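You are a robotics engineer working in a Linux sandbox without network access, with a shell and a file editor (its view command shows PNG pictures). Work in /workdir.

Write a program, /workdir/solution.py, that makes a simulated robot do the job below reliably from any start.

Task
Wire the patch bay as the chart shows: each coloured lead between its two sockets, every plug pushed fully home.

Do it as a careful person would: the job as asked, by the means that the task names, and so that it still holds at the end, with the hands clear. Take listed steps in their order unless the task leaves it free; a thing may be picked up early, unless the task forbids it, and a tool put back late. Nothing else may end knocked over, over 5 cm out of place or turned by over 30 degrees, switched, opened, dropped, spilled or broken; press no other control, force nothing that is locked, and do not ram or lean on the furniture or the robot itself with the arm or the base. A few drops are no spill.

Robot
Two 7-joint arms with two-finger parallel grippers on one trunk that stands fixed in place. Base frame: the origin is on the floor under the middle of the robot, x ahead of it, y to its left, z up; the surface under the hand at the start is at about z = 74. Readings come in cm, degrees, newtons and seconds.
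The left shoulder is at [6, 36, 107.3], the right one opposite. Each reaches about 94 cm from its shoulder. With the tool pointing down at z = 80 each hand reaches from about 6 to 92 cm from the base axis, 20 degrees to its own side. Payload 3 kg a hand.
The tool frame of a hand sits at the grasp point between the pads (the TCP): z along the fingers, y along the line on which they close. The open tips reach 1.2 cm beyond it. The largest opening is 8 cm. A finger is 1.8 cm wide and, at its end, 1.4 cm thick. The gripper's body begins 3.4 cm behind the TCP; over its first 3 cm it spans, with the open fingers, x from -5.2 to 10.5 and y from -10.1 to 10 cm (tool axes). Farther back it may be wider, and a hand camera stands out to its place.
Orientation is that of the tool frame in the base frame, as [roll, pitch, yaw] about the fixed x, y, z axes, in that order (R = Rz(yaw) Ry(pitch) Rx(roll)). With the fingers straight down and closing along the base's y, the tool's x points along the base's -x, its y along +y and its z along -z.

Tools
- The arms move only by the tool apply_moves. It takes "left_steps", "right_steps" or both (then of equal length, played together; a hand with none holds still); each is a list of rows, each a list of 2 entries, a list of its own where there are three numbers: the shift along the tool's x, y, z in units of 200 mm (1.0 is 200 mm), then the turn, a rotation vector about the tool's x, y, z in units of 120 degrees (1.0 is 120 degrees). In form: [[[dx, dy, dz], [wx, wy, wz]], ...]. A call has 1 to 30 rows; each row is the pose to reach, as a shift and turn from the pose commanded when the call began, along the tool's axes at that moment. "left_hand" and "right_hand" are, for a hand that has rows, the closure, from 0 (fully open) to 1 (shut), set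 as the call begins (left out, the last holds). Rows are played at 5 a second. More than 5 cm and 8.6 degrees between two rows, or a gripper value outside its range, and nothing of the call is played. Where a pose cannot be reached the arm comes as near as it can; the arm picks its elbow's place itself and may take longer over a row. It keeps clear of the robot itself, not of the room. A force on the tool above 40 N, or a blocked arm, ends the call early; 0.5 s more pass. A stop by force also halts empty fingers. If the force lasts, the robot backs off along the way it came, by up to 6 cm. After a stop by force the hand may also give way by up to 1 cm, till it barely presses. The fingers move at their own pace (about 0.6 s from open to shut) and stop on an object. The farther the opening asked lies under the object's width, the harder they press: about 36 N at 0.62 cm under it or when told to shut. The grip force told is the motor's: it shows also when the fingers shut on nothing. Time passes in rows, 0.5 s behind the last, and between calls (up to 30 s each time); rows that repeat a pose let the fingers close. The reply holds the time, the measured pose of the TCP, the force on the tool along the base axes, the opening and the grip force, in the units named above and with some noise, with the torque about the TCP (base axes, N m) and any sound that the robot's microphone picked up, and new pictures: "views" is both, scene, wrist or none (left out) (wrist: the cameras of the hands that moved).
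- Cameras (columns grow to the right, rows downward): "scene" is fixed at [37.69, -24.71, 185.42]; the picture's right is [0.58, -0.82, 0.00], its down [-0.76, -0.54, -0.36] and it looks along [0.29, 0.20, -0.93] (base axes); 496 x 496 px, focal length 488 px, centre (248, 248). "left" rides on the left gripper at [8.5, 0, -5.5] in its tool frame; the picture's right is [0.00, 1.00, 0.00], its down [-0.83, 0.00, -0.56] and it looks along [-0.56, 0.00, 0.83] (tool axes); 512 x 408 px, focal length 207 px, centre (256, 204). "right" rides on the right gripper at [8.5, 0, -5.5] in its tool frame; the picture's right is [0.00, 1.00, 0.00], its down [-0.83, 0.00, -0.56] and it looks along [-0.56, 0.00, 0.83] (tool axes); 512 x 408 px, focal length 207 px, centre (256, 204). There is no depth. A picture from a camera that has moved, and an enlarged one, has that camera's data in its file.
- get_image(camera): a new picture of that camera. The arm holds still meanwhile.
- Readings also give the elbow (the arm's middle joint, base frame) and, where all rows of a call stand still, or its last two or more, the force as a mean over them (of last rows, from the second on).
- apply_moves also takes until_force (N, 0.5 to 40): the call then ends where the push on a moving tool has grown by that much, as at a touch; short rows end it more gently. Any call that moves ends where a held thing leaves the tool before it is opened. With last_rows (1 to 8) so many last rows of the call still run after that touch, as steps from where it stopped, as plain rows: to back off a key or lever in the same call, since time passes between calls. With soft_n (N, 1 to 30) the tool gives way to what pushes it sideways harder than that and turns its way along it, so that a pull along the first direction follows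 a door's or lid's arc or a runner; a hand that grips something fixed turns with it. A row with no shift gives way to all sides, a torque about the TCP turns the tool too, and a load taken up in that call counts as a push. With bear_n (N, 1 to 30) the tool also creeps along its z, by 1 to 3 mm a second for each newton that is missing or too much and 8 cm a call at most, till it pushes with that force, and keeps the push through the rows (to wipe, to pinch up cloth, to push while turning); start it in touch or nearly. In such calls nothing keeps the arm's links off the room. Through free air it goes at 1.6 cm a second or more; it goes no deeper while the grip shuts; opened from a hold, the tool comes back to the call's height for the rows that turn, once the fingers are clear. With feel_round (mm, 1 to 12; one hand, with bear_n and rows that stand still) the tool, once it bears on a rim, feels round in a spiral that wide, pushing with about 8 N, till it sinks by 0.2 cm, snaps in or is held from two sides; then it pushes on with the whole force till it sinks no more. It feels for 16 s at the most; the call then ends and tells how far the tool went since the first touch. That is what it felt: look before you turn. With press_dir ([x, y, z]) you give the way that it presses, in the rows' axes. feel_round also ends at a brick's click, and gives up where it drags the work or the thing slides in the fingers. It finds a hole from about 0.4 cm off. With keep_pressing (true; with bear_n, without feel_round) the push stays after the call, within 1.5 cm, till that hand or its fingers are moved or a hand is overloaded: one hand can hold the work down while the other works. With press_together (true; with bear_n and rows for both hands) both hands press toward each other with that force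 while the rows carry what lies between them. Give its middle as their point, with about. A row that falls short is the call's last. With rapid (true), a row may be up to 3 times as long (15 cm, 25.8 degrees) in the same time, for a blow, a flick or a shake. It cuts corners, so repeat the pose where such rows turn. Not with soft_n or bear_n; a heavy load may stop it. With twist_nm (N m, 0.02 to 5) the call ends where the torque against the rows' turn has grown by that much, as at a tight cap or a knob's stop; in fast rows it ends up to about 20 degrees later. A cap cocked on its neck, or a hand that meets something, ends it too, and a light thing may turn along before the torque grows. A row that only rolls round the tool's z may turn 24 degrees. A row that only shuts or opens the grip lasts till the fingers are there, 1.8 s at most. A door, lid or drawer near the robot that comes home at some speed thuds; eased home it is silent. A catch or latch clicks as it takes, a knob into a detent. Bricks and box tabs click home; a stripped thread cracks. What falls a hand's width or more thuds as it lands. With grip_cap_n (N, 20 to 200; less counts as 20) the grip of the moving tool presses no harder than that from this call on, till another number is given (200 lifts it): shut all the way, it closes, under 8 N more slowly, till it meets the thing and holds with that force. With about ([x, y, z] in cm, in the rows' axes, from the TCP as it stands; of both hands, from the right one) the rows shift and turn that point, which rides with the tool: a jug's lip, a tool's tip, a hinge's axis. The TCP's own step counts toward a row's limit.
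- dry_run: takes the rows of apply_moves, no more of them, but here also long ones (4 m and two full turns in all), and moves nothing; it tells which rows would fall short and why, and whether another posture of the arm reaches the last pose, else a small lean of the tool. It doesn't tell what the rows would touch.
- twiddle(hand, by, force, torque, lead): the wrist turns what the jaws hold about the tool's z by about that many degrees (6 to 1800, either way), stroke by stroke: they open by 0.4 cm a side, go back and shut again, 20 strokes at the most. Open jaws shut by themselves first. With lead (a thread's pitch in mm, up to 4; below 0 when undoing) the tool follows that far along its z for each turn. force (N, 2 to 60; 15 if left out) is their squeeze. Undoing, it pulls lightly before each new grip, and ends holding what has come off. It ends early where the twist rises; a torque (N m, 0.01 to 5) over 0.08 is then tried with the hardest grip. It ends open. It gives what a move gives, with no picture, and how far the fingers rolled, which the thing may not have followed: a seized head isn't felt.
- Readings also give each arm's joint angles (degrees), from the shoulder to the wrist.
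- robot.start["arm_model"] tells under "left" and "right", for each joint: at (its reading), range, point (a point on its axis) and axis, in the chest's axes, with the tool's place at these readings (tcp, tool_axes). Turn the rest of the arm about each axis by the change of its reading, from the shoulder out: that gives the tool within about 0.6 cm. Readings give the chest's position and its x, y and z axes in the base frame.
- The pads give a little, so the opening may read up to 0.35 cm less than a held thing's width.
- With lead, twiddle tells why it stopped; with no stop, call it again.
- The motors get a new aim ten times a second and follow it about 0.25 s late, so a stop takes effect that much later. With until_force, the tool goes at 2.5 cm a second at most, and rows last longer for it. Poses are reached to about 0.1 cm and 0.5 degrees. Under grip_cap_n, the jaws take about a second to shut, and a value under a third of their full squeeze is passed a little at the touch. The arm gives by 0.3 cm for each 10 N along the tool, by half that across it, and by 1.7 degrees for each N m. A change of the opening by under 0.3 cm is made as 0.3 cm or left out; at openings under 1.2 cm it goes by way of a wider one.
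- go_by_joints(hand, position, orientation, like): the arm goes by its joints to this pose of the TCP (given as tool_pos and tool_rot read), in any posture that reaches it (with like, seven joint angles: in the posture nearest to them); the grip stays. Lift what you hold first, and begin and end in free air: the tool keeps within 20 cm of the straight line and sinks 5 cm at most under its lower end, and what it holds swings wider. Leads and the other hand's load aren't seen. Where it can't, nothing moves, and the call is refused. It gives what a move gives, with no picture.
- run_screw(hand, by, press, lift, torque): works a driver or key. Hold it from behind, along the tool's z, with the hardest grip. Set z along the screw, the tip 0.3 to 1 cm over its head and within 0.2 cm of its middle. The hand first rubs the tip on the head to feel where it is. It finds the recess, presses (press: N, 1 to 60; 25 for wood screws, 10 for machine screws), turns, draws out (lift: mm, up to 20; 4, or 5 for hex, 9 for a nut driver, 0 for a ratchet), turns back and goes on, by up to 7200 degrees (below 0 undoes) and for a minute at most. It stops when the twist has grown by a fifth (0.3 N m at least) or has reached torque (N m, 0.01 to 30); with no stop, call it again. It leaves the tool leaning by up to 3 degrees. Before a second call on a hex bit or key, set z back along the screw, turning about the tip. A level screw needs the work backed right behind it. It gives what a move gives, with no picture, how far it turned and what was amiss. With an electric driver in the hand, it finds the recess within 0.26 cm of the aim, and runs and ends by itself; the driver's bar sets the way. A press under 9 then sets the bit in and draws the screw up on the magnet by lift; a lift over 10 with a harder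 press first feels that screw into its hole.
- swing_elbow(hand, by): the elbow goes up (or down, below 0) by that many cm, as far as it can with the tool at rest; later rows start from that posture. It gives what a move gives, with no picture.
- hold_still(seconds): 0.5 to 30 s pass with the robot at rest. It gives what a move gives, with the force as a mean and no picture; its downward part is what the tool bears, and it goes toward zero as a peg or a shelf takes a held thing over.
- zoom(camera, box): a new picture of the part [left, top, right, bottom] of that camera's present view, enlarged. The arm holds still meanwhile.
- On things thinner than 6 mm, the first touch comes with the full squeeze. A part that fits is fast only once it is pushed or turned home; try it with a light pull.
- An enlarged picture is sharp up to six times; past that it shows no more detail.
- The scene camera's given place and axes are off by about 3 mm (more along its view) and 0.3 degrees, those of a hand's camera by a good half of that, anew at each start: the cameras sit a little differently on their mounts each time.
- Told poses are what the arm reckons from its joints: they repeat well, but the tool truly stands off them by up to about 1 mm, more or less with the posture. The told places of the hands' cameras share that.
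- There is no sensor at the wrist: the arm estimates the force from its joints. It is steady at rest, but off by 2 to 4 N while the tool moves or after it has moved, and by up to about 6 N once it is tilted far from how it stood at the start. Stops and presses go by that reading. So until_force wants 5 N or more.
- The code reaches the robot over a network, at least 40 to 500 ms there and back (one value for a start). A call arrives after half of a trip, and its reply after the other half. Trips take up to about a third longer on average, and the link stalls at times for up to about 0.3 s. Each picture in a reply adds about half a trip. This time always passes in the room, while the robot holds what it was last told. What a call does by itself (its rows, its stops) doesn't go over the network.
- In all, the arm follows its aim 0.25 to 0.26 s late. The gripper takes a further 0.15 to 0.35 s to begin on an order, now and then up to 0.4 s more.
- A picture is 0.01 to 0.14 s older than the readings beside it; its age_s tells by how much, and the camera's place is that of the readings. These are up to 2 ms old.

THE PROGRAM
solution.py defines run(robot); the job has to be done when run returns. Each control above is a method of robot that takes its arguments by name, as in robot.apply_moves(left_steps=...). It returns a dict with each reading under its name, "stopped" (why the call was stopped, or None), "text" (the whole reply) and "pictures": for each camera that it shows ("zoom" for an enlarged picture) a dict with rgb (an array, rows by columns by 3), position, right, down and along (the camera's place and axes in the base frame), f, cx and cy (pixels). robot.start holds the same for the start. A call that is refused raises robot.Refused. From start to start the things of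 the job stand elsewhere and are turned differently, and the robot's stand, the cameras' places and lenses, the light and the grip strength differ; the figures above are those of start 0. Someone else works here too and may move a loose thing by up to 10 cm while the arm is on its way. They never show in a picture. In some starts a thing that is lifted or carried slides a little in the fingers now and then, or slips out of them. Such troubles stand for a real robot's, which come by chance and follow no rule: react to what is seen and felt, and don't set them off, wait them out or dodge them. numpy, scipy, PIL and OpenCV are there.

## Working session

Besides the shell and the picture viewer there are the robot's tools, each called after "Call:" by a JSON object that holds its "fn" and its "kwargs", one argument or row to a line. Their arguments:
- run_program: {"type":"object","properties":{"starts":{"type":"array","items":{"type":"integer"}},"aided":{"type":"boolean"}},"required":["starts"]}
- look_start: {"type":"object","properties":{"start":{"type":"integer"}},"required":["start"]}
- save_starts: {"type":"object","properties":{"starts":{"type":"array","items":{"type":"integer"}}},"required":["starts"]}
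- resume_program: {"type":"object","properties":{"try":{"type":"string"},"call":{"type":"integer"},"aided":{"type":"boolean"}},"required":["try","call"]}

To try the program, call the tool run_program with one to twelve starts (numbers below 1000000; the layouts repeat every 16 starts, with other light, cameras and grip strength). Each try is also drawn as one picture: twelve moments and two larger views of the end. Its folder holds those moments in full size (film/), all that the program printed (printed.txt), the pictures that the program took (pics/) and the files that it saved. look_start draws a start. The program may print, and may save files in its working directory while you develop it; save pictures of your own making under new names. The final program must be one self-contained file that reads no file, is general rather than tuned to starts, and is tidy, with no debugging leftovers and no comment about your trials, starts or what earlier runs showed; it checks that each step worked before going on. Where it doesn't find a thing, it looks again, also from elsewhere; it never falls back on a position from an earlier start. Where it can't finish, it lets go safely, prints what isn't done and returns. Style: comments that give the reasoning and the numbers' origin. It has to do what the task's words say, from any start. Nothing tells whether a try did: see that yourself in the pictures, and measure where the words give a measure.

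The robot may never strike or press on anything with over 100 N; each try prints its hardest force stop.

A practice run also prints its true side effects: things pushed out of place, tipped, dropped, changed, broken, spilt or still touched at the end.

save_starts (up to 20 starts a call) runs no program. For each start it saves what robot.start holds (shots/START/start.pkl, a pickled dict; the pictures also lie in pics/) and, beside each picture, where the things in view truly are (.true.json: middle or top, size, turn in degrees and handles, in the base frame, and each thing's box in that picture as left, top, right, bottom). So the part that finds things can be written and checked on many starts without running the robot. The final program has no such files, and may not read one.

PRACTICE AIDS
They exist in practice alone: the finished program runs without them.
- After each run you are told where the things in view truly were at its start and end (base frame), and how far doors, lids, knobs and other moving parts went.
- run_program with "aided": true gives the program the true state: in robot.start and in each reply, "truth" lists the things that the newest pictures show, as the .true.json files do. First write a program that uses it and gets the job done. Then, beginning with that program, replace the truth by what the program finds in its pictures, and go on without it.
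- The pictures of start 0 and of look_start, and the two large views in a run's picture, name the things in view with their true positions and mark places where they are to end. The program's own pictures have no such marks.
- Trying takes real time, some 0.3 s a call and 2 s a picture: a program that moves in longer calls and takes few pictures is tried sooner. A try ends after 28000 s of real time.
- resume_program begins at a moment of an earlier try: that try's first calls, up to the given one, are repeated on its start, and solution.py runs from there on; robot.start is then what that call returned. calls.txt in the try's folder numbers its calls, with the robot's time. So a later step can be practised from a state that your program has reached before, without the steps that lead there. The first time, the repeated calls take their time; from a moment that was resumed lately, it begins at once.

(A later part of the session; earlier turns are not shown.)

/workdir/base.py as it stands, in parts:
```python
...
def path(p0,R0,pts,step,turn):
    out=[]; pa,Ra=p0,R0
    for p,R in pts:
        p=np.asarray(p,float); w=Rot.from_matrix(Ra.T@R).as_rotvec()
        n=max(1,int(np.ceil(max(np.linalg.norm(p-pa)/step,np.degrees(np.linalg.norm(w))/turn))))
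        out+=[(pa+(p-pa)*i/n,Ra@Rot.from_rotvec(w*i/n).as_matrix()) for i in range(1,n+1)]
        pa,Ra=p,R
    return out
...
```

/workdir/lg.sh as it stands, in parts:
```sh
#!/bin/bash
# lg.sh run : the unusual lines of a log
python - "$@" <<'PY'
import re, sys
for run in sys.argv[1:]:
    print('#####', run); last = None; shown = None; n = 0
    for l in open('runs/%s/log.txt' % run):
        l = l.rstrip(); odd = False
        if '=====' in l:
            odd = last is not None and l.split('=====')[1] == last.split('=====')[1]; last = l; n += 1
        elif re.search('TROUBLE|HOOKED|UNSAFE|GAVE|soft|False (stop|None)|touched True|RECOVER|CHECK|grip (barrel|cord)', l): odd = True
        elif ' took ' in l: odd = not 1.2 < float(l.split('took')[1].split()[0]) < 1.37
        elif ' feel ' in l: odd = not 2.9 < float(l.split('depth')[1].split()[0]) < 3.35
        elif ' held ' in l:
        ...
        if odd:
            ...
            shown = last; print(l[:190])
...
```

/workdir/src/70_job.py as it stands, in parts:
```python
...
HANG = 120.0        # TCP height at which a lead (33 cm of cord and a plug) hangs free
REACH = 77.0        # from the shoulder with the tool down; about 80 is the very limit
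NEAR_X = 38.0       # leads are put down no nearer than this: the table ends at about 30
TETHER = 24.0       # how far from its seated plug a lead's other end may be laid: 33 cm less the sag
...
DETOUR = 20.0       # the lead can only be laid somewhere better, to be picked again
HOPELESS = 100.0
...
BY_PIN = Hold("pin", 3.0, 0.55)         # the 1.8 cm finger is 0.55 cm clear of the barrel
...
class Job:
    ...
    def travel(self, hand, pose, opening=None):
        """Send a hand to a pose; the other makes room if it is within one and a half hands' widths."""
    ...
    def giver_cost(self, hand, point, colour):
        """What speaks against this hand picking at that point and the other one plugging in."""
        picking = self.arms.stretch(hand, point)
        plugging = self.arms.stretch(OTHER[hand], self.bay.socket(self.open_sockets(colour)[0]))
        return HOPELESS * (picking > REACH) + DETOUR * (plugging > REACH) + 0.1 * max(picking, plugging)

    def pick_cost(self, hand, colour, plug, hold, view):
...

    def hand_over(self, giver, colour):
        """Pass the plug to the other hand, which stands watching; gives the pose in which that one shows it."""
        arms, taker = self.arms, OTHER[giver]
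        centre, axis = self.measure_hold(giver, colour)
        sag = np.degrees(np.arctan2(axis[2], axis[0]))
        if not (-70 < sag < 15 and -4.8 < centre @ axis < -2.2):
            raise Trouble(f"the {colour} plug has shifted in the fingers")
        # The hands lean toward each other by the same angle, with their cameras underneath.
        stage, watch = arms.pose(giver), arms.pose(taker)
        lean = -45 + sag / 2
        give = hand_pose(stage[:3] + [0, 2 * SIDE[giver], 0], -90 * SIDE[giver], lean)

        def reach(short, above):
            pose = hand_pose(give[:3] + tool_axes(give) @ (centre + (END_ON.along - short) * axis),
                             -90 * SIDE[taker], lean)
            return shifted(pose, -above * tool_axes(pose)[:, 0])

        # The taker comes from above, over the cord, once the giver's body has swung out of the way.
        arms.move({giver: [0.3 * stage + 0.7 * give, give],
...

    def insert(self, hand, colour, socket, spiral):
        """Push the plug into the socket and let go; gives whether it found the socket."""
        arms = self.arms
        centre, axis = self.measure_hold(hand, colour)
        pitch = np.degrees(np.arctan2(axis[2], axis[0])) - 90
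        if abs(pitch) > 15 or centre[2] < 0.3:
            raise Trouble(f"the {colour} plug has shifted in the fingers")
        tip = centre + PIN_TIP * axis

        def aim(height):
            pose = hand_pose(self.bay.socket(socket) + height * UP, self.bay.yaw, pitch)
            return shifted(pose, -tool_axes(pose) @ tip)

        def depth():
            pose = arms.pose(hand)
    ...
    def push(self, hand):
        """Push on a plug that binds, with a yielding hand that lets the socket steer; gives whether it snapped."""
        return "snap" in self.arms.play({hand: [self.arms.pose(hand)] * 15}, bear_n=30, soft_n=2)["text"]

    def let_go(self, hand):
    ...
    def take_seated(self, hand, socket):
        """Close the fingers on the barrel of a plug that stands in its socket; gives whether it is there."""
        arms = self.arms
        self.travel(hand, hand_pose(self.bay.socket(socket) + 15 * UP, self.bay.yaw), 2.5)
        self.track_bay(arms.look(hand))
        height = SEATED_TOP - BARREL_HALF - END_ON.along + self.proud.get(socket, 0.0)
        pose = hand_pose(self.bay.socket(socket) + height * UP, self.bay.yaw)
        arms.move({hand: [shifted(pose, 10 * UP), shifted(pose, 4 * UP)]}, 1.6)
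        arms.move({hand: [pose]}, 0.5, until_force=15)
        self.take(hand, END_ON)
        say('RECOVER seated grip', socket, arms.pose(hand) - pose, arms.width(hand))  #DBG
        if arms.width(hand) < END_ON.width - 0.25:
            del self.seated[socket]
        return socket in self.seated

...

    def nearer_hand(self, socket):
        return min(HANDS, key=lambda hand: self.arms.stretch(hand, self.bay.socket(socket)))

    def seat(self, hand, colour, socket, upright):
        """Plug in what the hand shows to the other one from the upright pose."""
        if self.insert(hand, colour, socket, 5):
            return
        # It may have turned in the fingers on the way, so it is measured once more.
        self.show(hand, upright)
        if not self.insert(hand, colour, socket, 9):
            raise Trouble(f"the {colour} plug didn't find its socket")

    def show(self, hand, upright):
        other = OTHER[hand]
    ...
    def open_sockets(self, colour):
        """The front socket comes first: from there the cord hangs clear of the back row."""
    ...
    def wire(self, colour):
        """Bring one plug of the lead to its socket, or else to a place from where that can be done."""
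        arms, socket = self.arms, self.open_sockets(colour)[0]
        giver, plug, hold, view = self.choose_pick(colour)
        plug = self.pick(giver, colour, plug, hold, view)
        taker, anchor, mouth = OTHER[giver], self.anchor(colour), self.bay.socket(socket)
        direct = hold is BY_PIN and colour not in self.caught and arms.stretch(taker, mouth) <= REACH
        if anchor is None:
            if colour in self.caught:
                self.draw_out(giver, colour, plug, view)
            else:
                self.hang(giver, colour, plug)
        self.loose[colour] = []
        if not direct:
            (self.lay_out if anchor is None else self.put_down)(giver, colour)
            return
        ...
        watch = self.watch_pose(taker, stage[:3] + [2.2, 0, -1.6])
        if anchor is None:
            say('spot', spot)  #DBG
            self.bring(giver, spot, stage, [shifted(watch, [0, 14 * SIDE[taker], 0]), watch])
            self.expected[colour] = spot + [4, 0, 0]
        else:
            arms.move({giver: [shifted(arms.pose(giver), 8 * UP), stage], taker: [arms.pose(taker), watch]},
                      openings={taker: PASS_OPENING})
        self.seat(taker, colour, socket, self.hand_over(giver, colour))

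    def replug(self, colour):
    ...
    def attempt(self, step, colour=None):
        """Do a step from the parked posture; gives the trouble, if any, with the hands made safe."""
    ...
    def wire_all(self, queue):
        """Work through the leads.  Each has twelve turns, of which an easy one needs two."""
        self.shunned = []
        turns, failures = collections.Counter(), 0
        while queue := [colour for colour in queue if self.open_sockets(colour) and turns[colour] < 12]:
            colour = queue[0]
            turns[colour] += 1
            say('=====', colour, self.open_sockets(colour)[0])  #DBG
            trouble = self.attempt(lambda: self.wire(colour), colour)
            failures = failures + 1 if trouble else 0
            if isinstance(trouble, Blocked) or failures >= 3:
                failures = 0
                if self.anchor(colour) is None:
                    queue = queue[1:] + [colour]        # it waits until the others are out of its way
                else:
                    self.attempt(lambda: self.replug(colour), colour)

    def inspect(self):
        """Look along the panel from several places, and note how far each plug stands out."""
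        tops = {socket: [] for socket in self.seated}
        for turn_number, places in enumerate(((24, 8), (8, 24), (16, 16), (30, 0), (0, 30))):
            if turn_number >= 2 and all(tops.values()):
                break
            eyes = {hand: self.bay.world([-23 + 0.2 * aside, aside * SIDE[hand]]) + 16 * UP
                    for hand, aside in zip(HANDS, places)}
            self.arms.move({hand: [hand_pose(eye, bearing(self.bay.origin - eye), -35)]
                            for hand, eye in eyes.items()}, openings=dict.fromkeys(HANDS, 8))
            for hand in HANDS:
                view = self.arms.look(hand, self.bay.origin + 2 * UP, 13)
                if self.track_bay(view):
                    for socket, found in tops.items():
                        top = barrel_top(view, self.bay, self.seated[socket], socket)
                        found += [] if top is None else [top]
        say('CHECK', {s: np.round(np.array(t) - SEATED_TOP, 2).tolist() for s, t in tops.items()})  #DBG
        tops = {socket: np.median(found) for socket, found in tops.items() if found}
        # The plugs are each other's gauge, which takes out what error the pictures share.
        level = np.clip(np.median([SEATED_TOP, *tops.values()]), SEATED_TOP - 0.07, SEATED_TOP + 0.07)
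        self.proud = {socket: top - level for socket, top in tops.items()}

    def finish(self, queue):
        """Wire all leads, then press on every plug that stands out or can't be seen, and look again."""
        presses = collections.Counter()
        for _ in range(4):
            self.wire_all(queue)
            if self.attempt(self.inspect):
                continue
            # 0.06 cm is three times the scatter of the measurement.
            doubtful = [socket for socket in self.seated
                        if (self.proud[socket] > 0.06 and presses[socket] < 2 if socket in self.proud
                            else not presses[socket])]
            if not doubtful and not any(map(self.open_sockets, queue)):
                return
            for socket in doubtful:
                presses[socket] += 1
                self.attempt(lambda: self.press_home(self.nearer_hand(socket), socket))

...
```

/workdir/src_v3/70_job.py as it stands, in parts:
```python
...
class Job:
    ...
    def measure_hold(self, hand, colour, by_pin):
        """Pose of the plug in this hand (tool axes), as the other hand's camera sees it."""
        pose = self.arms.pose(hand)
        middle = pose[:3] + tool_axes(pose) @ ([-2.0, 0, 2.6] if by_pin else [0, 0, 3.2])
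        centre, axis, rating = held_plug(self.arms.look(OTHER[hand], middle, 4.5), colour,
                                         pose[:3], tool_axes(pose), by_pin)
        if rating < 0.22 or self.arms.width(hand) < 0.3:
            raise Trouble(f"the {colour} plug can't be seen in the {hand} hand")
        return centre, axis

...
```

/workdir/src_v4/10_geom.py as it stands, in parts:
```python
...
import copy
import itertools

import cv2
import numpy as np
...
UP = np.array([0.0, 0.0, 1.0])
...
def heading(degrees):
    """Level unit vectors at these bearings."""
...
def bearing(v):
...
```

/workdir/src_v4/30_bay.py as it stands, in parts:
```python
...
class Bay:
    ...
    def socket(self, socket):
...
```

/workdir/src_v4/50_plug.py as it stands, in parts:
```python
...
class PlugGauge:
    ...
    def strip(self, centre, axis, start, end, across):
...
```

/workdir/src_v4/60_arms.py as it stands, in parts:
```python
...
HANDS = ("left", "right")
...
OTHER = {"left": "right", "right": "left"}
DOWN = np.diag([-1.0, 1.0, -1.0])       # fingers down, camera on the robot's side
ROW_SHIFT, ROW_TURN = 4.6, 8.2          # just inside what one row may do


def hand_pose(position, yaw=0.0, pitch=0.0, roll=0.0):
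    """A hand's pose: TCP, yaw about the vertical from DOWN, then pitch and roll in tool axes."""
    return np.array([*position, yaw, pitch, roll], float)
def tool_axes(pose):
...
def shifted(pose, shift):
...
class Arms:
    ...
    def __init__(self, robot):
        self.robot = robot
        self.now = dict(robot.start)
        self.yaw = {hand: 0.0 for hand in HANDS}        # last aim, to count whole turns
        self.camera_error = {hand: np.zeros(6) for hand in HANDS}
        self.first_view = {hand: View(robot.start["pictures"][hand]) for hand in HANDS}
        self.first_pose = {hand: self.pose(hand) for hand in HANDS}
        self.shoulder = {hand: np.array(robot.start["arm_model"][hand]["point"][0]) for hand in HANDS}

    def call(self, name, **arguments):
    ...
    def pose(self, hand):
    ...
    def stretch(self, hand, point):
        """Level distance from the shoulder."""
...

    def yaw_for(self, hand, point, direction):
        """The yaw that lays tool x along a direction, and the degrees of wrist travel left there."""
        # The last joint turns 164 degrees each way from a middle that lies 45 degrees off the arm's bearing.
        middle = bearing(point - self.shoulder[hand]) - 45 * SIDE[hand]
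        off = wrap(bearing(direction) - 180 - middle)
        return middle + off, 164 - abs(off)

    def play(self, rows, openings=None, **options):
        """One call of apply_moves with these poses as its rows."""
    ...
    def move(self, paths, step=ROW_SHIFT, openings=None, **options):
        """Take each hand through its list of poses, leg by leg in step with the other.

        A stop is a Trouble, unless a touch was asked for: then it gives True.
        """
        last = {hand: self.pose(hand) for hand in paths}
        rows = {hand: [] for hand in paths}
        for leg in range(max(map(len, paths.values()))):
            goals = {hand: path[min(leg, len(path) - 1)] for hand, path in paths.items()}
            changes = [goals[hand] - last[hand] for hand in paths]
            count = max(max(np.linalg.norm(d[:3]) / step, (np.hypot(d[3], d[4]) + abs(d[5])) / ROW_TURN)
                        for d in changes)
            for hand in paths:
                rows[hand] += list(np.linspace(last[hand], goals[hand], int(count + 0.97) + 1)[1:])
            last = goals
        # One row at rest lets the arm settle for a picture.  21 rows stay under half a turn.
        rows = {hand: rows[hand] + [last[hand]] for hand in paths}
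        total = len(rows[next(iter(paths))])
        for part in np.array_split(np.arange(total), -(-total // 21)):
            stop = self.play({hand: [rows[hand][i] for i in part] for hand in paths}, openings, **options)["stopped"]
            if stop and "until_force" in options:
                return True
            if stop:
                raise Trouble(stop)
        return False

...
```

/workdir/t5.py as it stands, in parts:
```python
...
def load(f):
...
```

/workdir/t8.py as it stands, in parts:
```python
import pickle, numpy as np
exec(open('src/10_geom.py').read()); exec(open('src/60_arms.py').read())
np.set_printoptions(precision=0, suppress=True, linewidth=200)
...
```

View /workdir/v/a.png

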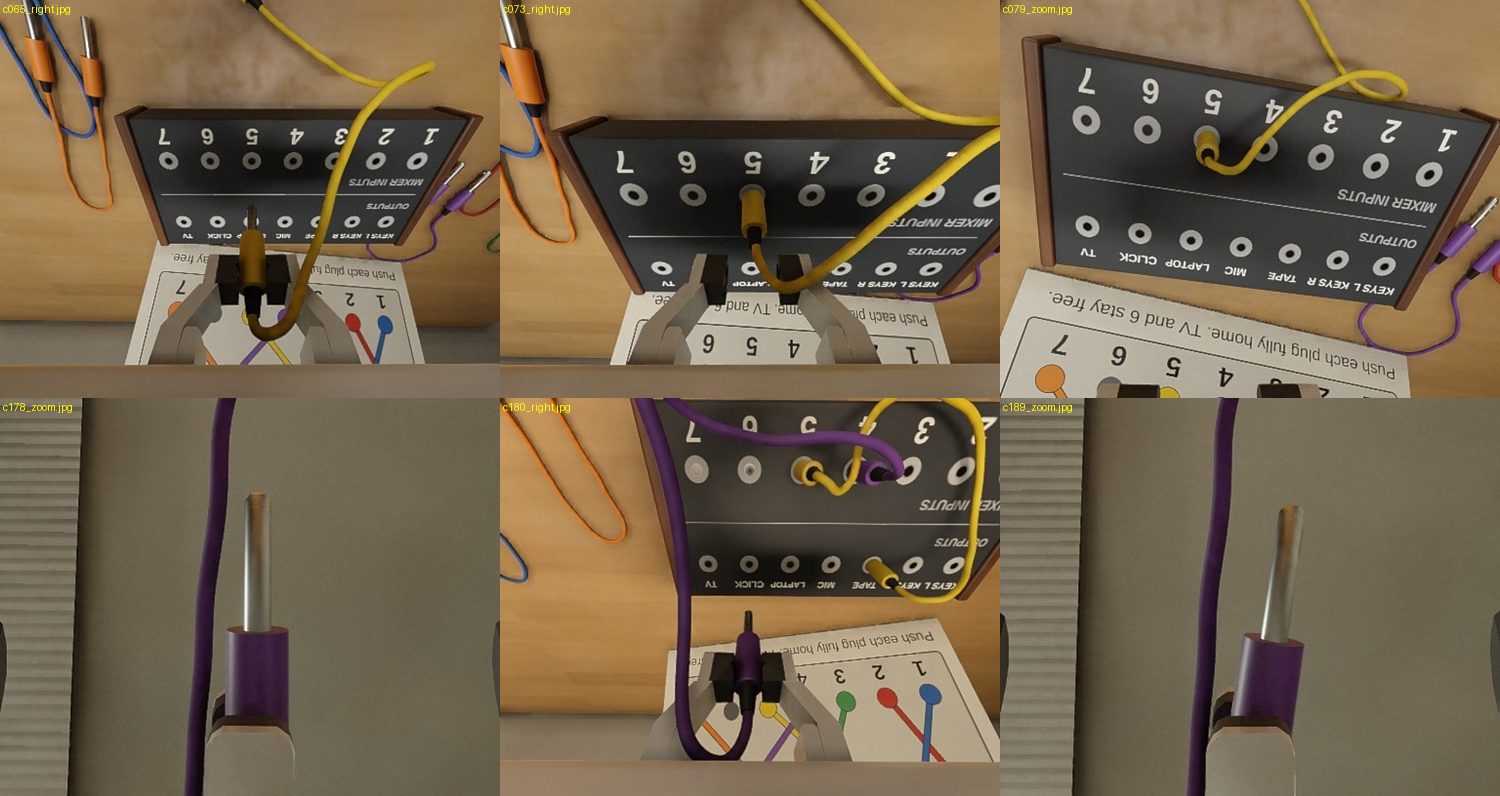

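```bash
cd /workdir && python - <<'EOF'
import re, glob, numpy as np
rows=[]
for f in glob.glob('runs/0[123]*/trace.txt'):
    for l in open(f):
        for m in re.finditer(r'\| ([lr]) \[([^\]]*)\] w\S+ F\[([^\]]*)\] J\[([^\]]*)\]', l):
            p=np.array(eval(m[2])); 
            if len(p)<5: continue
            s=np.hypot(p[0]-6,p[1]-(36 if m[1]=='l' else -36))
            if s>78.5 and abs(p[4])<12: rows.append((s,f.split('/')[1],re.sub(r'(left|right) joints allow a turn about the tool.s z of: [^]]*\]','',l.strip())[:260]))
rows.sort(key=lambda r:-r[0])
print(len(rows))
for r in rows[:16]: print('%.1f'%r[0],r[1],r[2])
EOF
```

```text
68
80.8 031_start70 [277 627.7s] apply | l [72.6, -9.7, 88.1, 3.0, 0.0, 0.2] w2.52 F[1, 1, 0] J[36, 75, -6, 26, 6, 80, 36] left hand out of reach, approached as far as the arm can: row 5 (row 5: the arm is stretched; short by 0.8 cm and 0.0 degrees) / 
80.8 031_start70 [466 1041.9s] apply | l [79.7, 3.0, 90.2, 2.9, -0.4, 0.3] w2.48 F[1, 1, 2] J[24, 70, -1, 31, 1, 78, 27] left hand out of reach, approached as far as the arm can: row 8 (row 8: the arm is stretched; short by 0.8 cm and 0.0 degrees) / 
80.7 019_start38 [319 764.8s] apply | r [78.8, -1.1, 90.3, 7.2, -0.1, -0.1] w2.48 F[2, -3, -1] J[25, 71, 1, 29, -1, 80, 19] right hand out of reach, approached as far as the arm can: row 8 (row 8: the arm is stretched; short by 0.8 cm and 0.0 degrees) / 
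80.7 031_start70 [276 625.5s] apply | l [72.4, -9.8, 85.1, 3.0, 0.0, 0.2] w2.48 F[1, 1, 2] J[37, 74, -8, 32, 8, 74, 36] 
80.7 031_start70 [467 1042.9s] apply | l [79.6, 3.0, 92.5, 2.9, -0.2, 0.2] w2.48 F[3, 2, 2] J[24, 71, -1, 26, 1, 82, 27] left hand out of reach, approached as far as the arm can: row 1 (row 1: the arm is stretched; short by 1.3 cm and 0.0 degrees) / 
80.6 019_start38 [318 761.5s] apply | r [78.7, -1.1, 85.0, 7.2, 0.1, -0.1] w2.48 F[0, -2, 0] J[25, 75, 3, 30, -3, 75, 19] right hand out of reach, approached as far as the arm can: row 3 (row 3: the arm is stretched; short by 0.5 cm and 0.0 degrees) / 
80.6 019_start38 [320 766.0s] apply | r [78.7, -1.1, 92.7, 7.2, -0.3, -0.2] w2.48 F[0, -2, 0] J[25, 71, 1, 26, -1, 82, 19] right hand out of reach, approached as far as the arm can: row 1 (row 1: the arm is stretched; short by 1.2 cm and 0.0 degrees) / 
80.6 031_start70 [465 1038.8s] apply | l [79.5, 2.9, 85.0, 2.9, 0.2, 0.0] w2.48 F[1, 1, 3] J[24, 76, 1, 27, -1, 77, 27] left hand out of reach, approached as far as the arm can: row 7 (row 7: the arm is stretched; short by 0.5 cm and 0.0 degrees) / 
80.6 031_start70 [191 418.1s] apply | r [80.5, -5.3, 85.0, 3.2, 0.0, -0.1] w2.52 F[-1, 0, -1] J[23, 72, -2, 35, 2, 73, 19] 
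80.6 031_start70 [278 628.7s] apply | l [72.4, -9.6, 91.3, 3.0, 0.1, 0.1] w2.52 F[2, 0, 2] J[35, 69, -2, 31, 2, 80, 37] left hand out of reach, approached as far as the arm can: row 1 (row 1: the arm is stretched; short by 1.1 cm and 0.0 degrees) / 
80.5 031_start70 [192 422.4s] apply | r [80.4, -5.2, 93.2, 3.2, -0.1, -0.1] w2.52 F[-2, 0, 0] J[23, 70, -2, 26, 2, 83, 19] right hand out of reach, approached as far as the arm can: row 12 (row 12: the arm is stretched; short by 0.8 cm and 0.0 degrees) / 
80.5 031_start70 [220 492.5s] apply | r [71.5, 10.8, 84.9, 2.8, 0.2, 0.1] w2.48 F[0, 0, 0] J[38, 73, -8, 33, 8, 74, 31] 
80.5 031_start70 [221 497.1s] apply | r [71.5, 10.8, 94.0, 2.8, -0.3, -0.2] w2.48 F[-2, 0, -1] J[38, 70, -8, 27, 7, 83, 31] 
80.5 030_start65 [393 845.3s] apply | l [68.1, -15.2, 85.1, -1.0, -0.2, 0.2] w2.50 F[0, 0, 0] J[45, 71, -13, 38, 13, 72, 35]  / stops so far: 1, the hardest at 40 N
80.4 031_start70 [222 498.1s] apply | r [71.4, 10.7, 95.2, 2.8, -0.3, -0.1] w2.48 F[-1, -1, 0] J[38, 70, -8, 25, 7, 85, 31] right hand out of reach, approached as far as the arm can: row 1 (row 1: the arm is stretched; short by 2.4 cm and 0.0 degrees) / 
80.3 031_start70 [193 423.4s] apply | r [80.2, -5.2, 95.1, 3.2, -0.3, 0.2] w2.52 F[-2, 0, -1] J[23, 69, -2, 26, 1, 85, 19] right hand out of reach, approached as far as the arm can: row 1 (row 1: the arm is stretched; short by 2.0 cm and 0.0 degrees) / 
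```

```bash
cd /workdir && python - <<'EOF'
def edit(p, pairs):
    s=open(p).read()
    for a,b in pairs:
        assert s.count(a)==1,(s.count(a),a)
        s=s.replace(a,b)
    open(p,'w').write(s)
edit('src/60_arms.py',[
('''ROW_SHIFT, ROW_TURN = 4.6, 8.2          # just inside what one row may do
''','''ROW_SHIFT, ROW_TURN = 4.6, 8.2          # just inside what one row may do
# From the arm's model: the wrist lies behind the TCP and beside the tool's axis, and
# the arm reaches from the shoulder to the wrist (less 0.5 cm, so as not to be dead straight).
WRIST_BEHIND, WRIST_ASIDE, ARM = 20.7, 8.8, 71.4
'''),
('''        self.shoulder = {hand: np.array(robot.start["arm_model"][hand]["point"][0]) for hand in HANDS}
''','''        chest = np.array(robot.start["chest position"])
        self.shoulder = {hand: chest + robot.start["arm_model"][hand]["point"][0] for hand in HANDS}
'''),
('''    def yaw_for(self''','''    def reachable(self, hand, pose):
        """The pose, drawn toward the shoulder if need be: a row out of reach would cut its call short."""
        wrist = pose[:3] - WRIST_BEHIND * tool_axes(pose)[:, 2] - self.shoulder[hand]
        excess = np.linalg.norm(wrist[:2]) - WRIST_ASIDE - np.sqrt(ARM ** 2 - wrist[2] ** 2)
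        return shifted(pose, -max(excess, 0) * heading(bearing(wrist)))

    def yaw_for(self'''),
('''            goals = {hand: path[min(leg, len(path) - 1)] for hand, path in paths.items()}
''','''            goals = {hand: self.reachable(hand, path[min(leg, len(path) - 1)]) for hand, path in paths.items()}
'''),
])
edit('src/70_job.py',[
('''REACH = 77.0        # from the shoulder with the tool down; about 80 is the very limit
''','''REACH = 77.0        # from the shoulder with the tool down; 80 is the very limit
'''),
('''        picking = self.arms.stretch(hand, point)
        plugging = self.arms.stretch(OTHER[hand], self.bay.socket(self.open_sockets(colour)[0]))
        return HOPELESS * (picking > REACH) + DETOUR * (plugging > REACH) + 0.1 * max(picking, plugging)
''','''        socket = self.open_sockets(colour)[0]
        picking = self.arms.stretch(hand, point)
        plugging = self.arms.stretch(OTHER[hand], self.bay.socket(socket))
        return (HOPELESS * (picking > REACH) + DETOUR * (not self.can_plug(OTHER[hand], socket))
                + 0.1 * max(picking, plugging))
'''),
('''    def hand_over(self, giver, colour):
        """Pass the plug to the other hand, which stands watching; gives the pose in which that one shows it."""
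''','''    def hand_over(self, giver, colour, slant):
        """Pass the plug to the other hand, which stands watching; gives the pose in which that one shows it.

        The taker will have to be pitched by slant for the plug to hang upright.
        """
'''),
('''        lean = -45 + sag / 2
''','''        lean = -45 + (sag + slant) / 2
'''),
('''        if abs(pitch) > 15 or centre[2] < 0.3:
''','''        if not -17 < pitch < 15 or centre[2] < 0.3:
'''),
('''    def insert(self, hand, colour, socket, spiral):
''','''    def nearer_hand(self, socket):
        return min(HANDS, key=lambda hand: self.arms.stretch(hand, self.bay.socket(socket)))

    def can_plug(self, hand, socket):
        return hand == self.nearer_hand(socket) or self.arms.stretch(hand, self.bay.socket(socket)) <= REACH

    def slant(self, hand, socket):
        """The pitch that keeps the wrist 1.5 cm within reach.  Past 10 degrees the camera would sit on a plug."""
        excess = self.arms.stretch(hand, self.bay.socket(socket)) - (ARM + WRIST_ASIDE - 1.5)
        return -np.clip(np.degrees(excess / WRIST_BEHIND), 0, 10)

    def insert(self, hand, colour, socket, spiral):
'''),
('''    def nearer_hand(self, socket):
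        return min(HANDS, key=lambda hand: self.arms.stretch(hand, self.bay.socket(socket)))

    def seat(''','''    def seat('''),
('''        return "snap" in self.arms.play({hand: [self.arms.pose(hand)] * 15}, bear_n=30, soft_n=2)["text"]
''','''        pose = self.arms.pose(hand)
        down = -UP @ tool_axes(pose)
        return "snap" in self.arms.play({hand: [pose] * 15}, bear_n=30, soft_n=2, press_dir=down.tolist())["text"]
'''),
('''        self.travel(hand, hand_pose(self.bay.socket(socket) + 15 * UP, self.bay.yaw), 2.5)
''','''        slant = self.slant(hand, socket)
        self.travel(hand, hand_pose(self.bay.socket(socket) + 15 * UP, self.bay.yaw, slant), 2.5)
'''),
('''        pose = hand_pose(self.bay.socket(socket) + height * UP, self.bay.yaw)
''','''        pose = hand_pose(self.bay.socket(socket) + height * UP, self.bay.yaw, slant)
'''),
('''        direct = hold is BY_PIN and colour not in self.caught and arms.stretch(taker, mouth) <= REACH
''','''        direct = hold is BY_PIN and colour not in self.caught and self.can_plug(taker, socket)
'''),
('''self.hand_over(giver, colour))
''','''self.hand_over(giver, colour, self.slant(taker, socket)))
'''),
('''        turns, failures = collections.Counter(), 0
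''','''        turns, fruitless = collections.Counter(), 0
'''),
('''            trouble = self.attempt(lambda: self.wire(colour), colour)
            failures = failures + 1 if trouble else 0
            if isinstance(trouble, Blocked) or failures >= 3:
                failures = 0
''','''            socket = self.open_sockets(colour)[0]
            trouble = self.attempt(lambda: self.wire(colour), colour)
            fruitless = 0 if socket in self.seated else fruitless + 1
            if isinstance(trouble, Blocked) or fruitless >= 4:
                fruitless = 0
'''),
('''        tops = {socket: np.median(found) for socket, found in tops.items() if found}
''','''        # A cord across the edge only ever makes it seem higher, so the lower of two middle values counts.
        tops = {socket: statistics.median_low(found) for socket, found in tops.items() if found}
'''),
('''            # 0.06 cm is three times the scatter of the measurement.
''','''            # 0.07 cm is over three times the scatter of the measurement.
'''),
('''(self.proud[socket] > 0.06 and''','''(self.proud[socket] > 0.07 and'''),
])
edit('src/10_geom.py',[('import itertools\n','import itertools\nimport statistics\n')])
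EOF
./mk.sh; python - <<'EOF'
import pickle
st=pickle.load(open('/workdir/shots/0/start.pkl','rb'))
print([k for k in st], st['chest position'])
EOF
grep -n "shoulder" src/*.py; cat res.py
```

```text
1719 solution.py
['stopped', 'text', 'time', 'left_tool_pos', 'left_tool_rot', 'left_force', 'left_moment', 'left_gripper_width', 'left_grasp_force', 'left_joint angles', 'left_elbow', 'right_tool_pos', 'right_tool_rot', 'right_force', 'right_moment', 'right_gripper_width', 'right_grasp_force', 'right_joint angles', 'right_elbow', 'chest position', 'chest axes', 'pictures', 'arm_model'] [0.0, 0.0, 107.3]
src/60_arms.py:10:# the arm reaches from the shoulder to the wrist (less 0.5 cm, so as not to be dead straight).
src/60_arms.py:42:        self.shoulder = {hand: chest + robot.start["arm_model"][hand]["point"][0] for hand in HANDS}
src/60_arms.py:62:        """Level distance from the shoulder."""
src/60_arms.py:63:        return np.linalg.norm((point[:3] - self.shoulder[hand])[:2])
src/60_arms.py:66:        """The pose, drawn toward the shoulder if need be: a row out of reach would cut its call short."""
src/60_arms.py:67:        wrist = pose[:3] - WRIST_BEHIND * tool_axes(pose)[:, 2] - self.shoulder[hand]
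src/60_arms.py:74:        middle = bearing(point - self.shoulder[hand]) - 45 * SIDE[hand]
src/70_job.py:7:REACH = 77.0        # from the shoulder with the tool down; 80 is the very limit

def revive(robot, run, bay=None):
    """A Job for a resumed try."""
    from PIL import Image
    d = '/workdir/runs/' + run + '/'
    job = Job.__new__(Job); arms = job.arms = Arms.__new__(Arms)
    arms.robot = robot; arms.now = dict(robot.start); arms.yaw = {h: 0.0 for h in HANDS}
    arms.first_view, arms.first_pose = {}, {}
    for h, n in (('left', 2), ('right', 3)):
        s = pickle.load(open(d + 'c%03d.pkl' % n, 'rb')); s['pic']['rgb'] = np.array(Image.open(d + 'c%03d_%s.jpg' % (n, h)))
        arms.first_view[h] = View(s['pic']); arms.first_pose[h] = s['pose'][h]
    arms.camera_error = pickle.load(open(d + 'c011.pkl', 'rb'))['err']
    arms.shoulder = {h: np.array([6, 36 * SIDE[h], 0.]) for h in HANDS}
    s = pickle.load(open(d + 'c011.pkl', 'rb')); s['pic']['rgb'] = np.array(Image.open(d + 'c011_zoom.jpg'))
    view = View(s['pic']).corrected(arms.camera_error['left'])
    job.bay, _ = search_bay(view, Bay([*(s['pose']['left'][:3] + [2, 0, -15]), 0, 0, 0]), ring_marks())
    job.marks = ring_marks() + print_marks(view, job.bay)
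    job.chart = {'blue': [(-1, 1), (1, 2)], 'red': [(-1, 2), (1, 1)], 'green': [(-1, 3), (1, 4)], 'purple': [(-1, 4), (1, 6)], 'yellow': [(-1, 5), (1, 3)], 'orange': [(-1, 7), (1, 5)]}
    job.loose = {c: [] for c in job.chart}; job.expected = {}; job.seated = {}; job.shunned = []; job.caught = set(); job.holds = {}; job.proud = {}; job.wanted = None
    if not all(h + '_tool_pos' in arms.now for h in HANDS): arms.call('hold_still', seconds=0.5)
    return job
```

```bash
cd /workdir && sed -i "s/np.array(\[6, 36 \* SIDE\[h\], 0.\])/np.array([6, 36 * SIDE[h], 107.3])/" res.py
```

```text
(no output)
```

Call:
{"fn": "run_program", "kwargs": {
  "starts": [72,73,78,79]
}}

```text
start 72: the program ran to its end; ended at 960 s after 461 calls; force stops 0; side effects: none; picture: runs/032_start72/film.png
truly, at the start (base frame, cm): red patch lead middle [82.5, 33.3, 74.3]; red plug middle [71.0, 34.3, 74.7], turned -55.0 degrees; red plug middle [71.3, 30.1, 74.7], turned -77.0 degrees; blue patch lead middle [82.9, -31.8, 74.3]; blue plug middle [71.6, -34.4, 74.7], turned 34.0 degrees; blue plug middle [73.2, -38.3, 74.7], turned 104.0 degrees; yellow patch lead middle [76.0, -16.5, 74.3]; yellow plug middle [64.4, -17.8, 74.7], turned 105.0 degrees; yellow plug middle [65.6, -21.8, 74.7], turned 104.0 degrees; green patch lead middle [61.2, 40.2, 74.3]; green plug middle [49.7, 38.4, 74.7], turned 87.0 degrees; green plug middle [51.1, 34.5, 74.7], turned -59.0 degrees; orange patch lead middle [65.0, -27.2, 74.3]; orange plug middle [53.7, -24.4, 74.7], turned 54.0 degrees; orange plug middle [53.4, -28.5, 74.7], turned 75.0 degrees; purple patch lead middle [60.5, 19.5, 74.3]
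truly, at the end (base frame, cm): red patch lead middle [69.4, 7.6, 83.2]; red plug middle [74.7, 14.1, 79.5], turned -53.0 degrees; red plug middle [66.7, 10.0, 79.5], turned 5.0 degrees; blue patch lead middle [67.3, 8.3, 84.4]; blue plug middle [66.7, 14.1, 79.5], turned -3.0 degrees; blue plug middle [74.7, 10.0, 79.5], turned 49.0 degrees; yellow patch lead middle [67.0, 2.2, 81.3]; yellow plug middle [74.7, 5.9, 79.5], turned -78.0 degrees; yellow plug middle [66.7, -2.3, 79.5], turned -78.0 degrees; green patch lead middle [69.1, 7.6, 83.3]; green plug middle [74.7, 1.8, 79.5], turned -108.0 degrees; green plug middle [66.7, 5.9, 79.5], turned 7.0 degrees; orange patch lead middle [67.0, -5.2, 88.5]; orange plug middle [66.7, -10.5, 79.5], turned -6.0 degrees; orange plug middle [74.7, -2.3, 79.5], turned 116.0 degrees; purple patch lead middle [71.8, -3.8, 82.3]

start 73: the program ran to its end; ended at 1315 s after 549 calls; force stops 0; side effects: none; picture: runs/032_start73/film.png
truly, at the start (base frame, cm): red patch lead middle [75.8, 18.2, 74.4]; red plug middle [64.2, 18.7, 74.7], turned -170.0 degrees; red plug middle [64.8, 14.4, 74.7], turned -66.0 degrees; blue patch lead middle [67.9, -53.4, 74.3]; blue plug middle [56.3, -53.2, 74.7], turned 20.0 degrees; blue plug middle [57.0, -57.3, 74.7], turned 90.0 degrees; yellow patch lead middle [54.6, -29.8, 74.3]; yellow plug middle [47.2, -20.6, 74.7], turned -26.0 degrees; yellow plug middle [45.1, -24.2, 74.7], turned 55.0 degrees; green patch lead middle [63.9, 18.1, 74.3]; green plug middle [52.5, 20.7, 74.7], turned 53.0 degrees; green plug middle [52.4, 16.5, 74.7], turned 63.0 degrees; orange patch lead middle [57.5, -41.1, 74.3]; orange plug middle [45.8, -41.3, 74.7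], turned 69.0 degrees; orange plug middle [46.7, -45.4, 74.7], turned 90.0 degrees; purple patch lead middle [60.1, 8.1, 74.3]
truly, at the end (base frame, cm): red patch lead middle [58.0, -6.0, 84.3]; red plug middle [58.6, -5.6, 79.5], turned 19.0 degrees; red plug middle [66.0, -0.5, 79.5], turned 125.0 degrees; blue patch lead middle [60.0, 1.1, 85.9]; blue plug middle [58.1, -1.5, 79.5], turned 10.0 degrees; blue plug middle [66.5, -4.6, 79.5], turned 66.0 degrees; yellow patch lead middle [59.8, -10.6, 82.1]; yellow plug middle [67.0, -8.7, 79.5], turned -38.0 degrees; yellow plug middle [60.1, -17.8, 79.5], turned -9.0 degrees; green patch lead middle [59.8, -15.0, 85.3]; green plug middle [59.1, -9.6, 79.5], turned 11.0 degrees; green plug middle [67.5, -12.7, 79.5], turned 60.0 degrees; orange patch lead middle [67.0, -23.6, 85.9]; orange plug middle [68.0, -16.8, 79.5], turned -132.0 degrees; orange plug middle [61.1, -25.9, 79.5], turned -4.0 degrees; purple patch lead middle [61.9, -20.8, 83.3]

start 78: the program ran to its end; ended at 900 s after 434 calls; force stops 0; side effects: none; picture: runs/032_start78/film.png
truly, at the start (base frame, cm): red patch lead middle [60.2, 34.8, 74.3]; red plug middle [49.4, 39.0, 74.7], turned -71.0 degrees; red plug middle [48.6, 34.9, 74.7], turned -93.0 degrees; blue patch lead middle [68.5, -36.0, 74.3]; blue plug middle [58.8, -29.7, 74.7], turned -12.0 degrees; blue plug middle [57.2, -33.6, 74.7], turned 58.0 degrees; yellow patch lead middle [61.4, -9.8, 74.3]; yellow plug middle [49.7, -9.5, 74.7], turned 96.0 degrees; yellow plug middle [50.4, -13.7, 74.7], turned 95.0 degrees; green patch lead middle [81.4, 53.0, 74.3]; green plug middle [70.0, 50.2, 74.7], turned 92.0 degrees; green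 plug middle [71.7, 46.3, 74.7], turned -54.0 degrees; orange patch lead middle [64.6, -19.4, 74.3]; orange plug middle [52.9, -18.8, 74.7], turned 65.0 degrees; orange plug middle [53.5, -23.0, 74.7], turned 86.0 degrees; purple patch lead middle [57.8, 20.9, 74.3]
truly, at the end (base frame, cm): red patch lead middle [61.7, 20.6, 82.0]; red plug middle [69.2, 19.4, 79.5], turned -65.0 degrees; red plug middle [61.0, 15.8, 79.5], turned -2.0 degrees; blue patch lead middle [60.0, 14.9, 85.5]; blue plug middle [69.0, 15.3, 79.5], turned -140.0 degrees; blue plug middle [61.3, 19.9, 79.5], turned -8.0 degrees; yellow patch lead middle [59.3, 7.1, 84.2]; yellow plug middle [68.7, 11.2, 79.5], turned 118.0 degrees; yellow plug middle [60.2, 3.5, 79.5], turned -2.0 degrees; green patch lead middle [59.8, 6.1, 85.0]; green plug middle [68.4, 7.1, 79.5], turned -65.0 degrees; green plug middle [60.7, 11.7, 79.5], turned -1.0 degrees; orange patch lead middle [59.3, 1.4, 84.8]; orange plug middle [59.7, -4.7, 79.5], turned -10.0 degrees; orange plug middle [68.2, 3.0, 79.5], turned 46.0 degrees; purple patch lead middle [60.2, -0.9, 83.5]

start 79: the program ran to its end; ended at 2418 s after 1498 calls; force stops 0; side effects: yellow lead a on the floor; yellow lead b on the floor; picture: runs/032_start79/film.png
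truly, at the start (base frame, cm): red patch lead middle [72.0, 32.6, 74.3]; red plug middle [60.5, 33.7, 74.7], turned -63.0 degrees; red plug middle [60.8, 29.5, 74.7], turned -74.0 degrees; blue patch lead middle [84.9, -45.2, 74.3]; blue plug middle [76.6, -37.1, 74.7], turned 24.0 degrees; blue plug middle [74.3, -40.6, 74.7], turned 43.0 degrees; yellow patch lead middle [65.8, -16.0, 74.3]; yellow plug middle [54.2, -16.4, 74.7], turned 100.0 degrees; yellow plug middle [55.1, -20.5, 74.7], turned 97.0 degrees; green patch lead middle [80.2, 34.5, 74.5]; green plug middle [71.7, 42.4, 74.7], turned 55.0 degrees; green plug middle [69.4, 39.1, 74.7], turned 71.0 degrees; orange patch lead middle [81.2, -30.3, 74.3]; orange plug middle [70.2, -26.3, 74.7], turned 48.0 degrees; orange plug middle [69.5, -30.4, 74.7], turned 69.0 degrees; purple patch lead middle [74.3, 23.8, 74.3]
truly, at the end (base frame, cm): red patch lead middle [70.2, 16.4, 82.4]; red plug middle [66.4, 10.9, 79.5], turned -2.0 degrees; red plug middle [74.8, 14.3, 79.5], turned 115.0 degrees; blue patch lead middle [65.9, 10.6, 82.3]; blue plug middle [74.4, 10.2, 79.5], turned -57.0 degrees; blue plug middle [66.8, 15.0, 79.5], turned -6.0 degrees; yellow patch lead middle [36.4, -20.4, 0.7]; green patch lead middle [64.8, 1.5, 85.0]; green plug middle [73.6, 2.1, 79.5], turned -62.0 degrees; green plug middle [66.1, 6.9, 79.5], turned -1.0 degrees; orange patch lead middle [64.0, -2.8, 84.3]; orange plug middle [64.6, -9.5, 79.5], turned -10.0 degrees; orange plug middle [73.3, -2.1, 79.5], turned 132.0 degrees; purple patch lead middle [65.9, -5.4, 82.6]; purple plug middle [65.7, 2.8, 79.5], turned 2.0 degrees; purple plug middle [72.9, -6.1, 79.5], turned 128.0 degrees
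Not done: the yellow lead is not plugged into front socket 5.
Not done: the yellow lead is not plugged into back socket 3.
```

```bash
cd /workdir && ./lg.sh 032_start72 032_start73 032_start78 | grep -v 'RECOVER draw ' | cut -c1-170 | head -120
```

```text
##### 032_start72
[16 18s] ===== yellow (-1, 5)
[24 35s] grip barrel [ 66.52 -21.54  75.43  16.49   0.    -4.  ] 0.38 2.9 touched False 75.46
[25 36s] RECOVER entry [ 78.58 -13.52  74.2 ]
[42 54s] RECOVER drawn [-1.36 -0.49 -0.03 -5.17 -0.26  0.37] [-0.6 -1.5 -3.3]
[48 69s] ===== yellow (-1, 5)
[104 192s] ===== purple (-1, 4)
[112 212s] grip barrel [49.71 19.07 75.32 13.22  0.    0.  ] 0.0 2.9 touched False 75.37
[113 213s] RECOVER entry [64.61 18.1  74.2 ]
[129 231s] RECOVER drawn [-1.28 -0.54  0.08  5.11  0.42 -0.44] [-0.5  0.1 -1. ]
[135 246s] ===== purple (-1, 4)
[158 294s] feel [ 0.14  0.12 -3.29 -0.1   0.5   2.2 ] depth 2.61 False stopped in row 3 (left hand): it sank and bears again, or is 1.3
[159 297s] soft [ 0.13  0.14 -3.83  0.5  -0.7   2.5 ] depth 3.15 True 1.3
[166 311s] ===== purple (1, 6)
[174 331s] grip cord [ 58.26   6.76  75.56 120.15   0.     4.  ] 1.58 1.9 touched False 75.78
[176 333s] TROUBLE the fingers missed the purple plug's cord
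[177 336s] ===== purple (1, 6)
[185 354s] grip cord [  57.06    6.15   75.73 -230.5     0.      0.  ] 0.66 1.9 touched False 75.8
[191 371s] ===== purple (1, 6)
[198 384s] grip barrel [49.72 -0.89 75.42 84.17  0.    0.  ] 0.0 2.9 touched False 75.45
[203 396s] ===== purple (1, 6)
[219 426s] held [-0.44  1.38 96.84] [0.49]
[223 441s] feel [-0.08 -0.13 -2.89  0.5   0.   -1.2 ] depth 2.14 False stopped in row 3 (right hand): it sank and bears again, or i 1.3
[224 445s] soft [-0.1  -0.14 -4.19  0.7  -1.4  -2.1 ] depth 3.44 True 1.33
[258 521s] ===== orange (1, 5)
[274 552s] held [-0.45  1.28 96.67] [0.6]
[339 691s] ===== green (-1, 3)
[361 745s] feel [ 0.06 -0.02 -3.51  0.2   1.3   0.7 ] depth 2.77 False stopped in row 3 (right hand): it sank and bears again, or i 1.3
[362 748s] soft [ 0.12 -0.04 -3.93  0.9   0.8  -0.2 ] depth 3.19 True 1.33
[395 813s] ===== blue (-1, 1)
[414 856s] held [-0.4   1.02 97.04] [0.71]
[424 878s] ===== blue (1, 2)
[441 912s] held [-0.6   0.88 97.2 ] [0.48]
[459 951s] CHECK {(-1, 5): [0.04, 0.04, 0.0], (1, 3): [0.02], (-1, 4): [0.0, 0.02], (1, 6): [0.08, -0.02, 0.04, 0.0], (-1, 7): [0.02, -0.02, 0.0, -0.02], (1, 5): [0.02, -
cycles 17
##### 032_start73
[14 21s] ===== yellow (-1, 5)
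[22 44s] grip barrel [ 45.98 -24.67  75.32 -28.18   0.     0.  ] 0.0 2.9 touched False 75.34
[23 45s] RECOVER entry [ 56.91 -30.57  74.2 ]
[36 66s] RECOVER drawn [ 0.18 -0.02  0.04  0.17  0.13  0.3 ] [-0.3  2.2  1.2]
[42 84s] ===== yellow (-1, 5)
[208 499s] ===== red (-1, 2)
[216 522s] grip pin [62.27 11.5  75.53 57.8   0.    8.  ] 0.76 2.1 touched True 76.46
[216 522s] TROUBLE something is in the way of the red plug
[217 524s] ===== red (-1, 2)
[224 542s] grip cord [63.64 18.56 75.32 68.07  0.    0.  ] 0.76 1.1 touched False 75.26
[232 566s] ===== red (-1, 2)
[288 704s] ===== orange (-1, 7)
[296 725s] grip barrel [ 46.74 -41.14  75.56  11.34   0.     0.  ] 0.0 2.9 touched False 75.66
[304 747s] ===== orange (-1, 7)
[315 771s] grip cord [  49.29   -2.     75.39 -128.68   -8.     -4.  ] 5.89 1.9 touched False 75.62
[321 783s] TROUBLE the orange cord is caught
[321 783s] ===== orange (-1, 7)
[328 801s] grip cord [  49.09   -2.13   75.14 -131.6     1.72    0.  ] 5.06 1.9 touched False 75.6
[329 803s] RECOVER entry None
[342 824s] RECOVER drawn [ 0.12  0.1   0.11  0.06  0.08 -0.3 ] [-1.5  2.8  0.4]
[348 841s] ===== orange (-1, 7)
[356 858s] grip barrel [ 39.07   3.95  75.32 -68.08   0.     0.  ] 0.0 2.9 touched False 75.37
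[357 860s] RECOVER entry [56.6   2.67 74.2 ]
[369 880s] RECOVER drawn [-0.02 -0.02 -0.07  0.01  0.02  0.07] [-1.2  2.9 -0.5]
[431 1031s] ===== orange (-1, 7)
[439 1052s] grip barrel [ 39.2    0.84  75.32 -75.53   0.     0.  ] 0.0 2.9 touched False 75.27
[440 1054s] RECOVER entry [61.26  3.1  74.2 ]
[451 1073s] RECOVER drawn [ 0.02  0.14  0.1  -0.02  0.37 -0.09] [-1.5  0.6  1.1]
[457 1090s] ===== orange (-1, 7)
[465 1107s] grip barrel [ 38.93   1.09  75.32 -75.15   0.     0.  ] 0.0 2.9 touched False 75.3
[466 1109s] RECOVER entry [57.27  2.74 74.2 ]
[477 1128s] RECOVER drawn [-0.    0.01 -0.04 -0.02  0.12 -0.05] [-0.7  0.1  0.4]
[483 1144s] ===== orange (-1, 7)
[512 1218s] ===== orange (1, 5)
[547 1305s] CHECK {(-1, 5): [-0.02, 0.0, -0.02], (1, 3): [0.02], (-1, 4): [-0.02], (1, 6): [0.0, -0.06, 0.0], (-1, 3): [0.02, 0.0, 0.0, 0.02], (1, 4): [0.48, 0.02], (-1, 
cycles 21
##### 032_start78
[14 16s] ===== yellow (-1, 5)
[22 33s] grip barrel [ 51.31 -13.46  75.32   8.86   0.     0.  ] 0.0 2.9 touched False 75.37
[23 34s] RECOVER entry [57.11 -8.47 74.2 ]
[40 53s] RECOVER drawn [-0.04  0.04  0.06 -0.4   0.33  0.34] [-2.8  1.9  0.8]
[46 68s] ===== yellow (-1, 5)
[75 131s] ===== yellow (1, 3)
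[83 147s] grip barrel [ 46.7    8.15  75.43 -70.95   0.    -4.  ] 0.38 2.9 touched False 75.51
[88 159s] ===== yellow (1, 3)
[114 213s] ===== purple (-1, 4)
[122 233s] grip barrel [47.01 19.53 75.32 18.23  0.    0.  ] 0.0 2.9 touched False 75.37
[123 234s] RECOVER entry [57.44 23.47 74.2 ]
[141 257s] RECOVER drawn [-0.28 -0.1   0.02  1.36  0.11 -0.27] [-2.3 -0.9 -0.3]
[147 272s] ===== purple (-1, 4)
[398 822s] ===== green (1, 4)
[432 890s] CHECK {(-1, 5): [0.02, 0.0], (1, 3): [0.0, 0.2, -0.02, -0.02], (-1, 4): [0.02, 0.02, 0.0, 0.0], (1, 6): [0.0, 0.02], (-1, 7): [0.02], (1, 5): [0.0], (-1, 2): [
cycles 15
```

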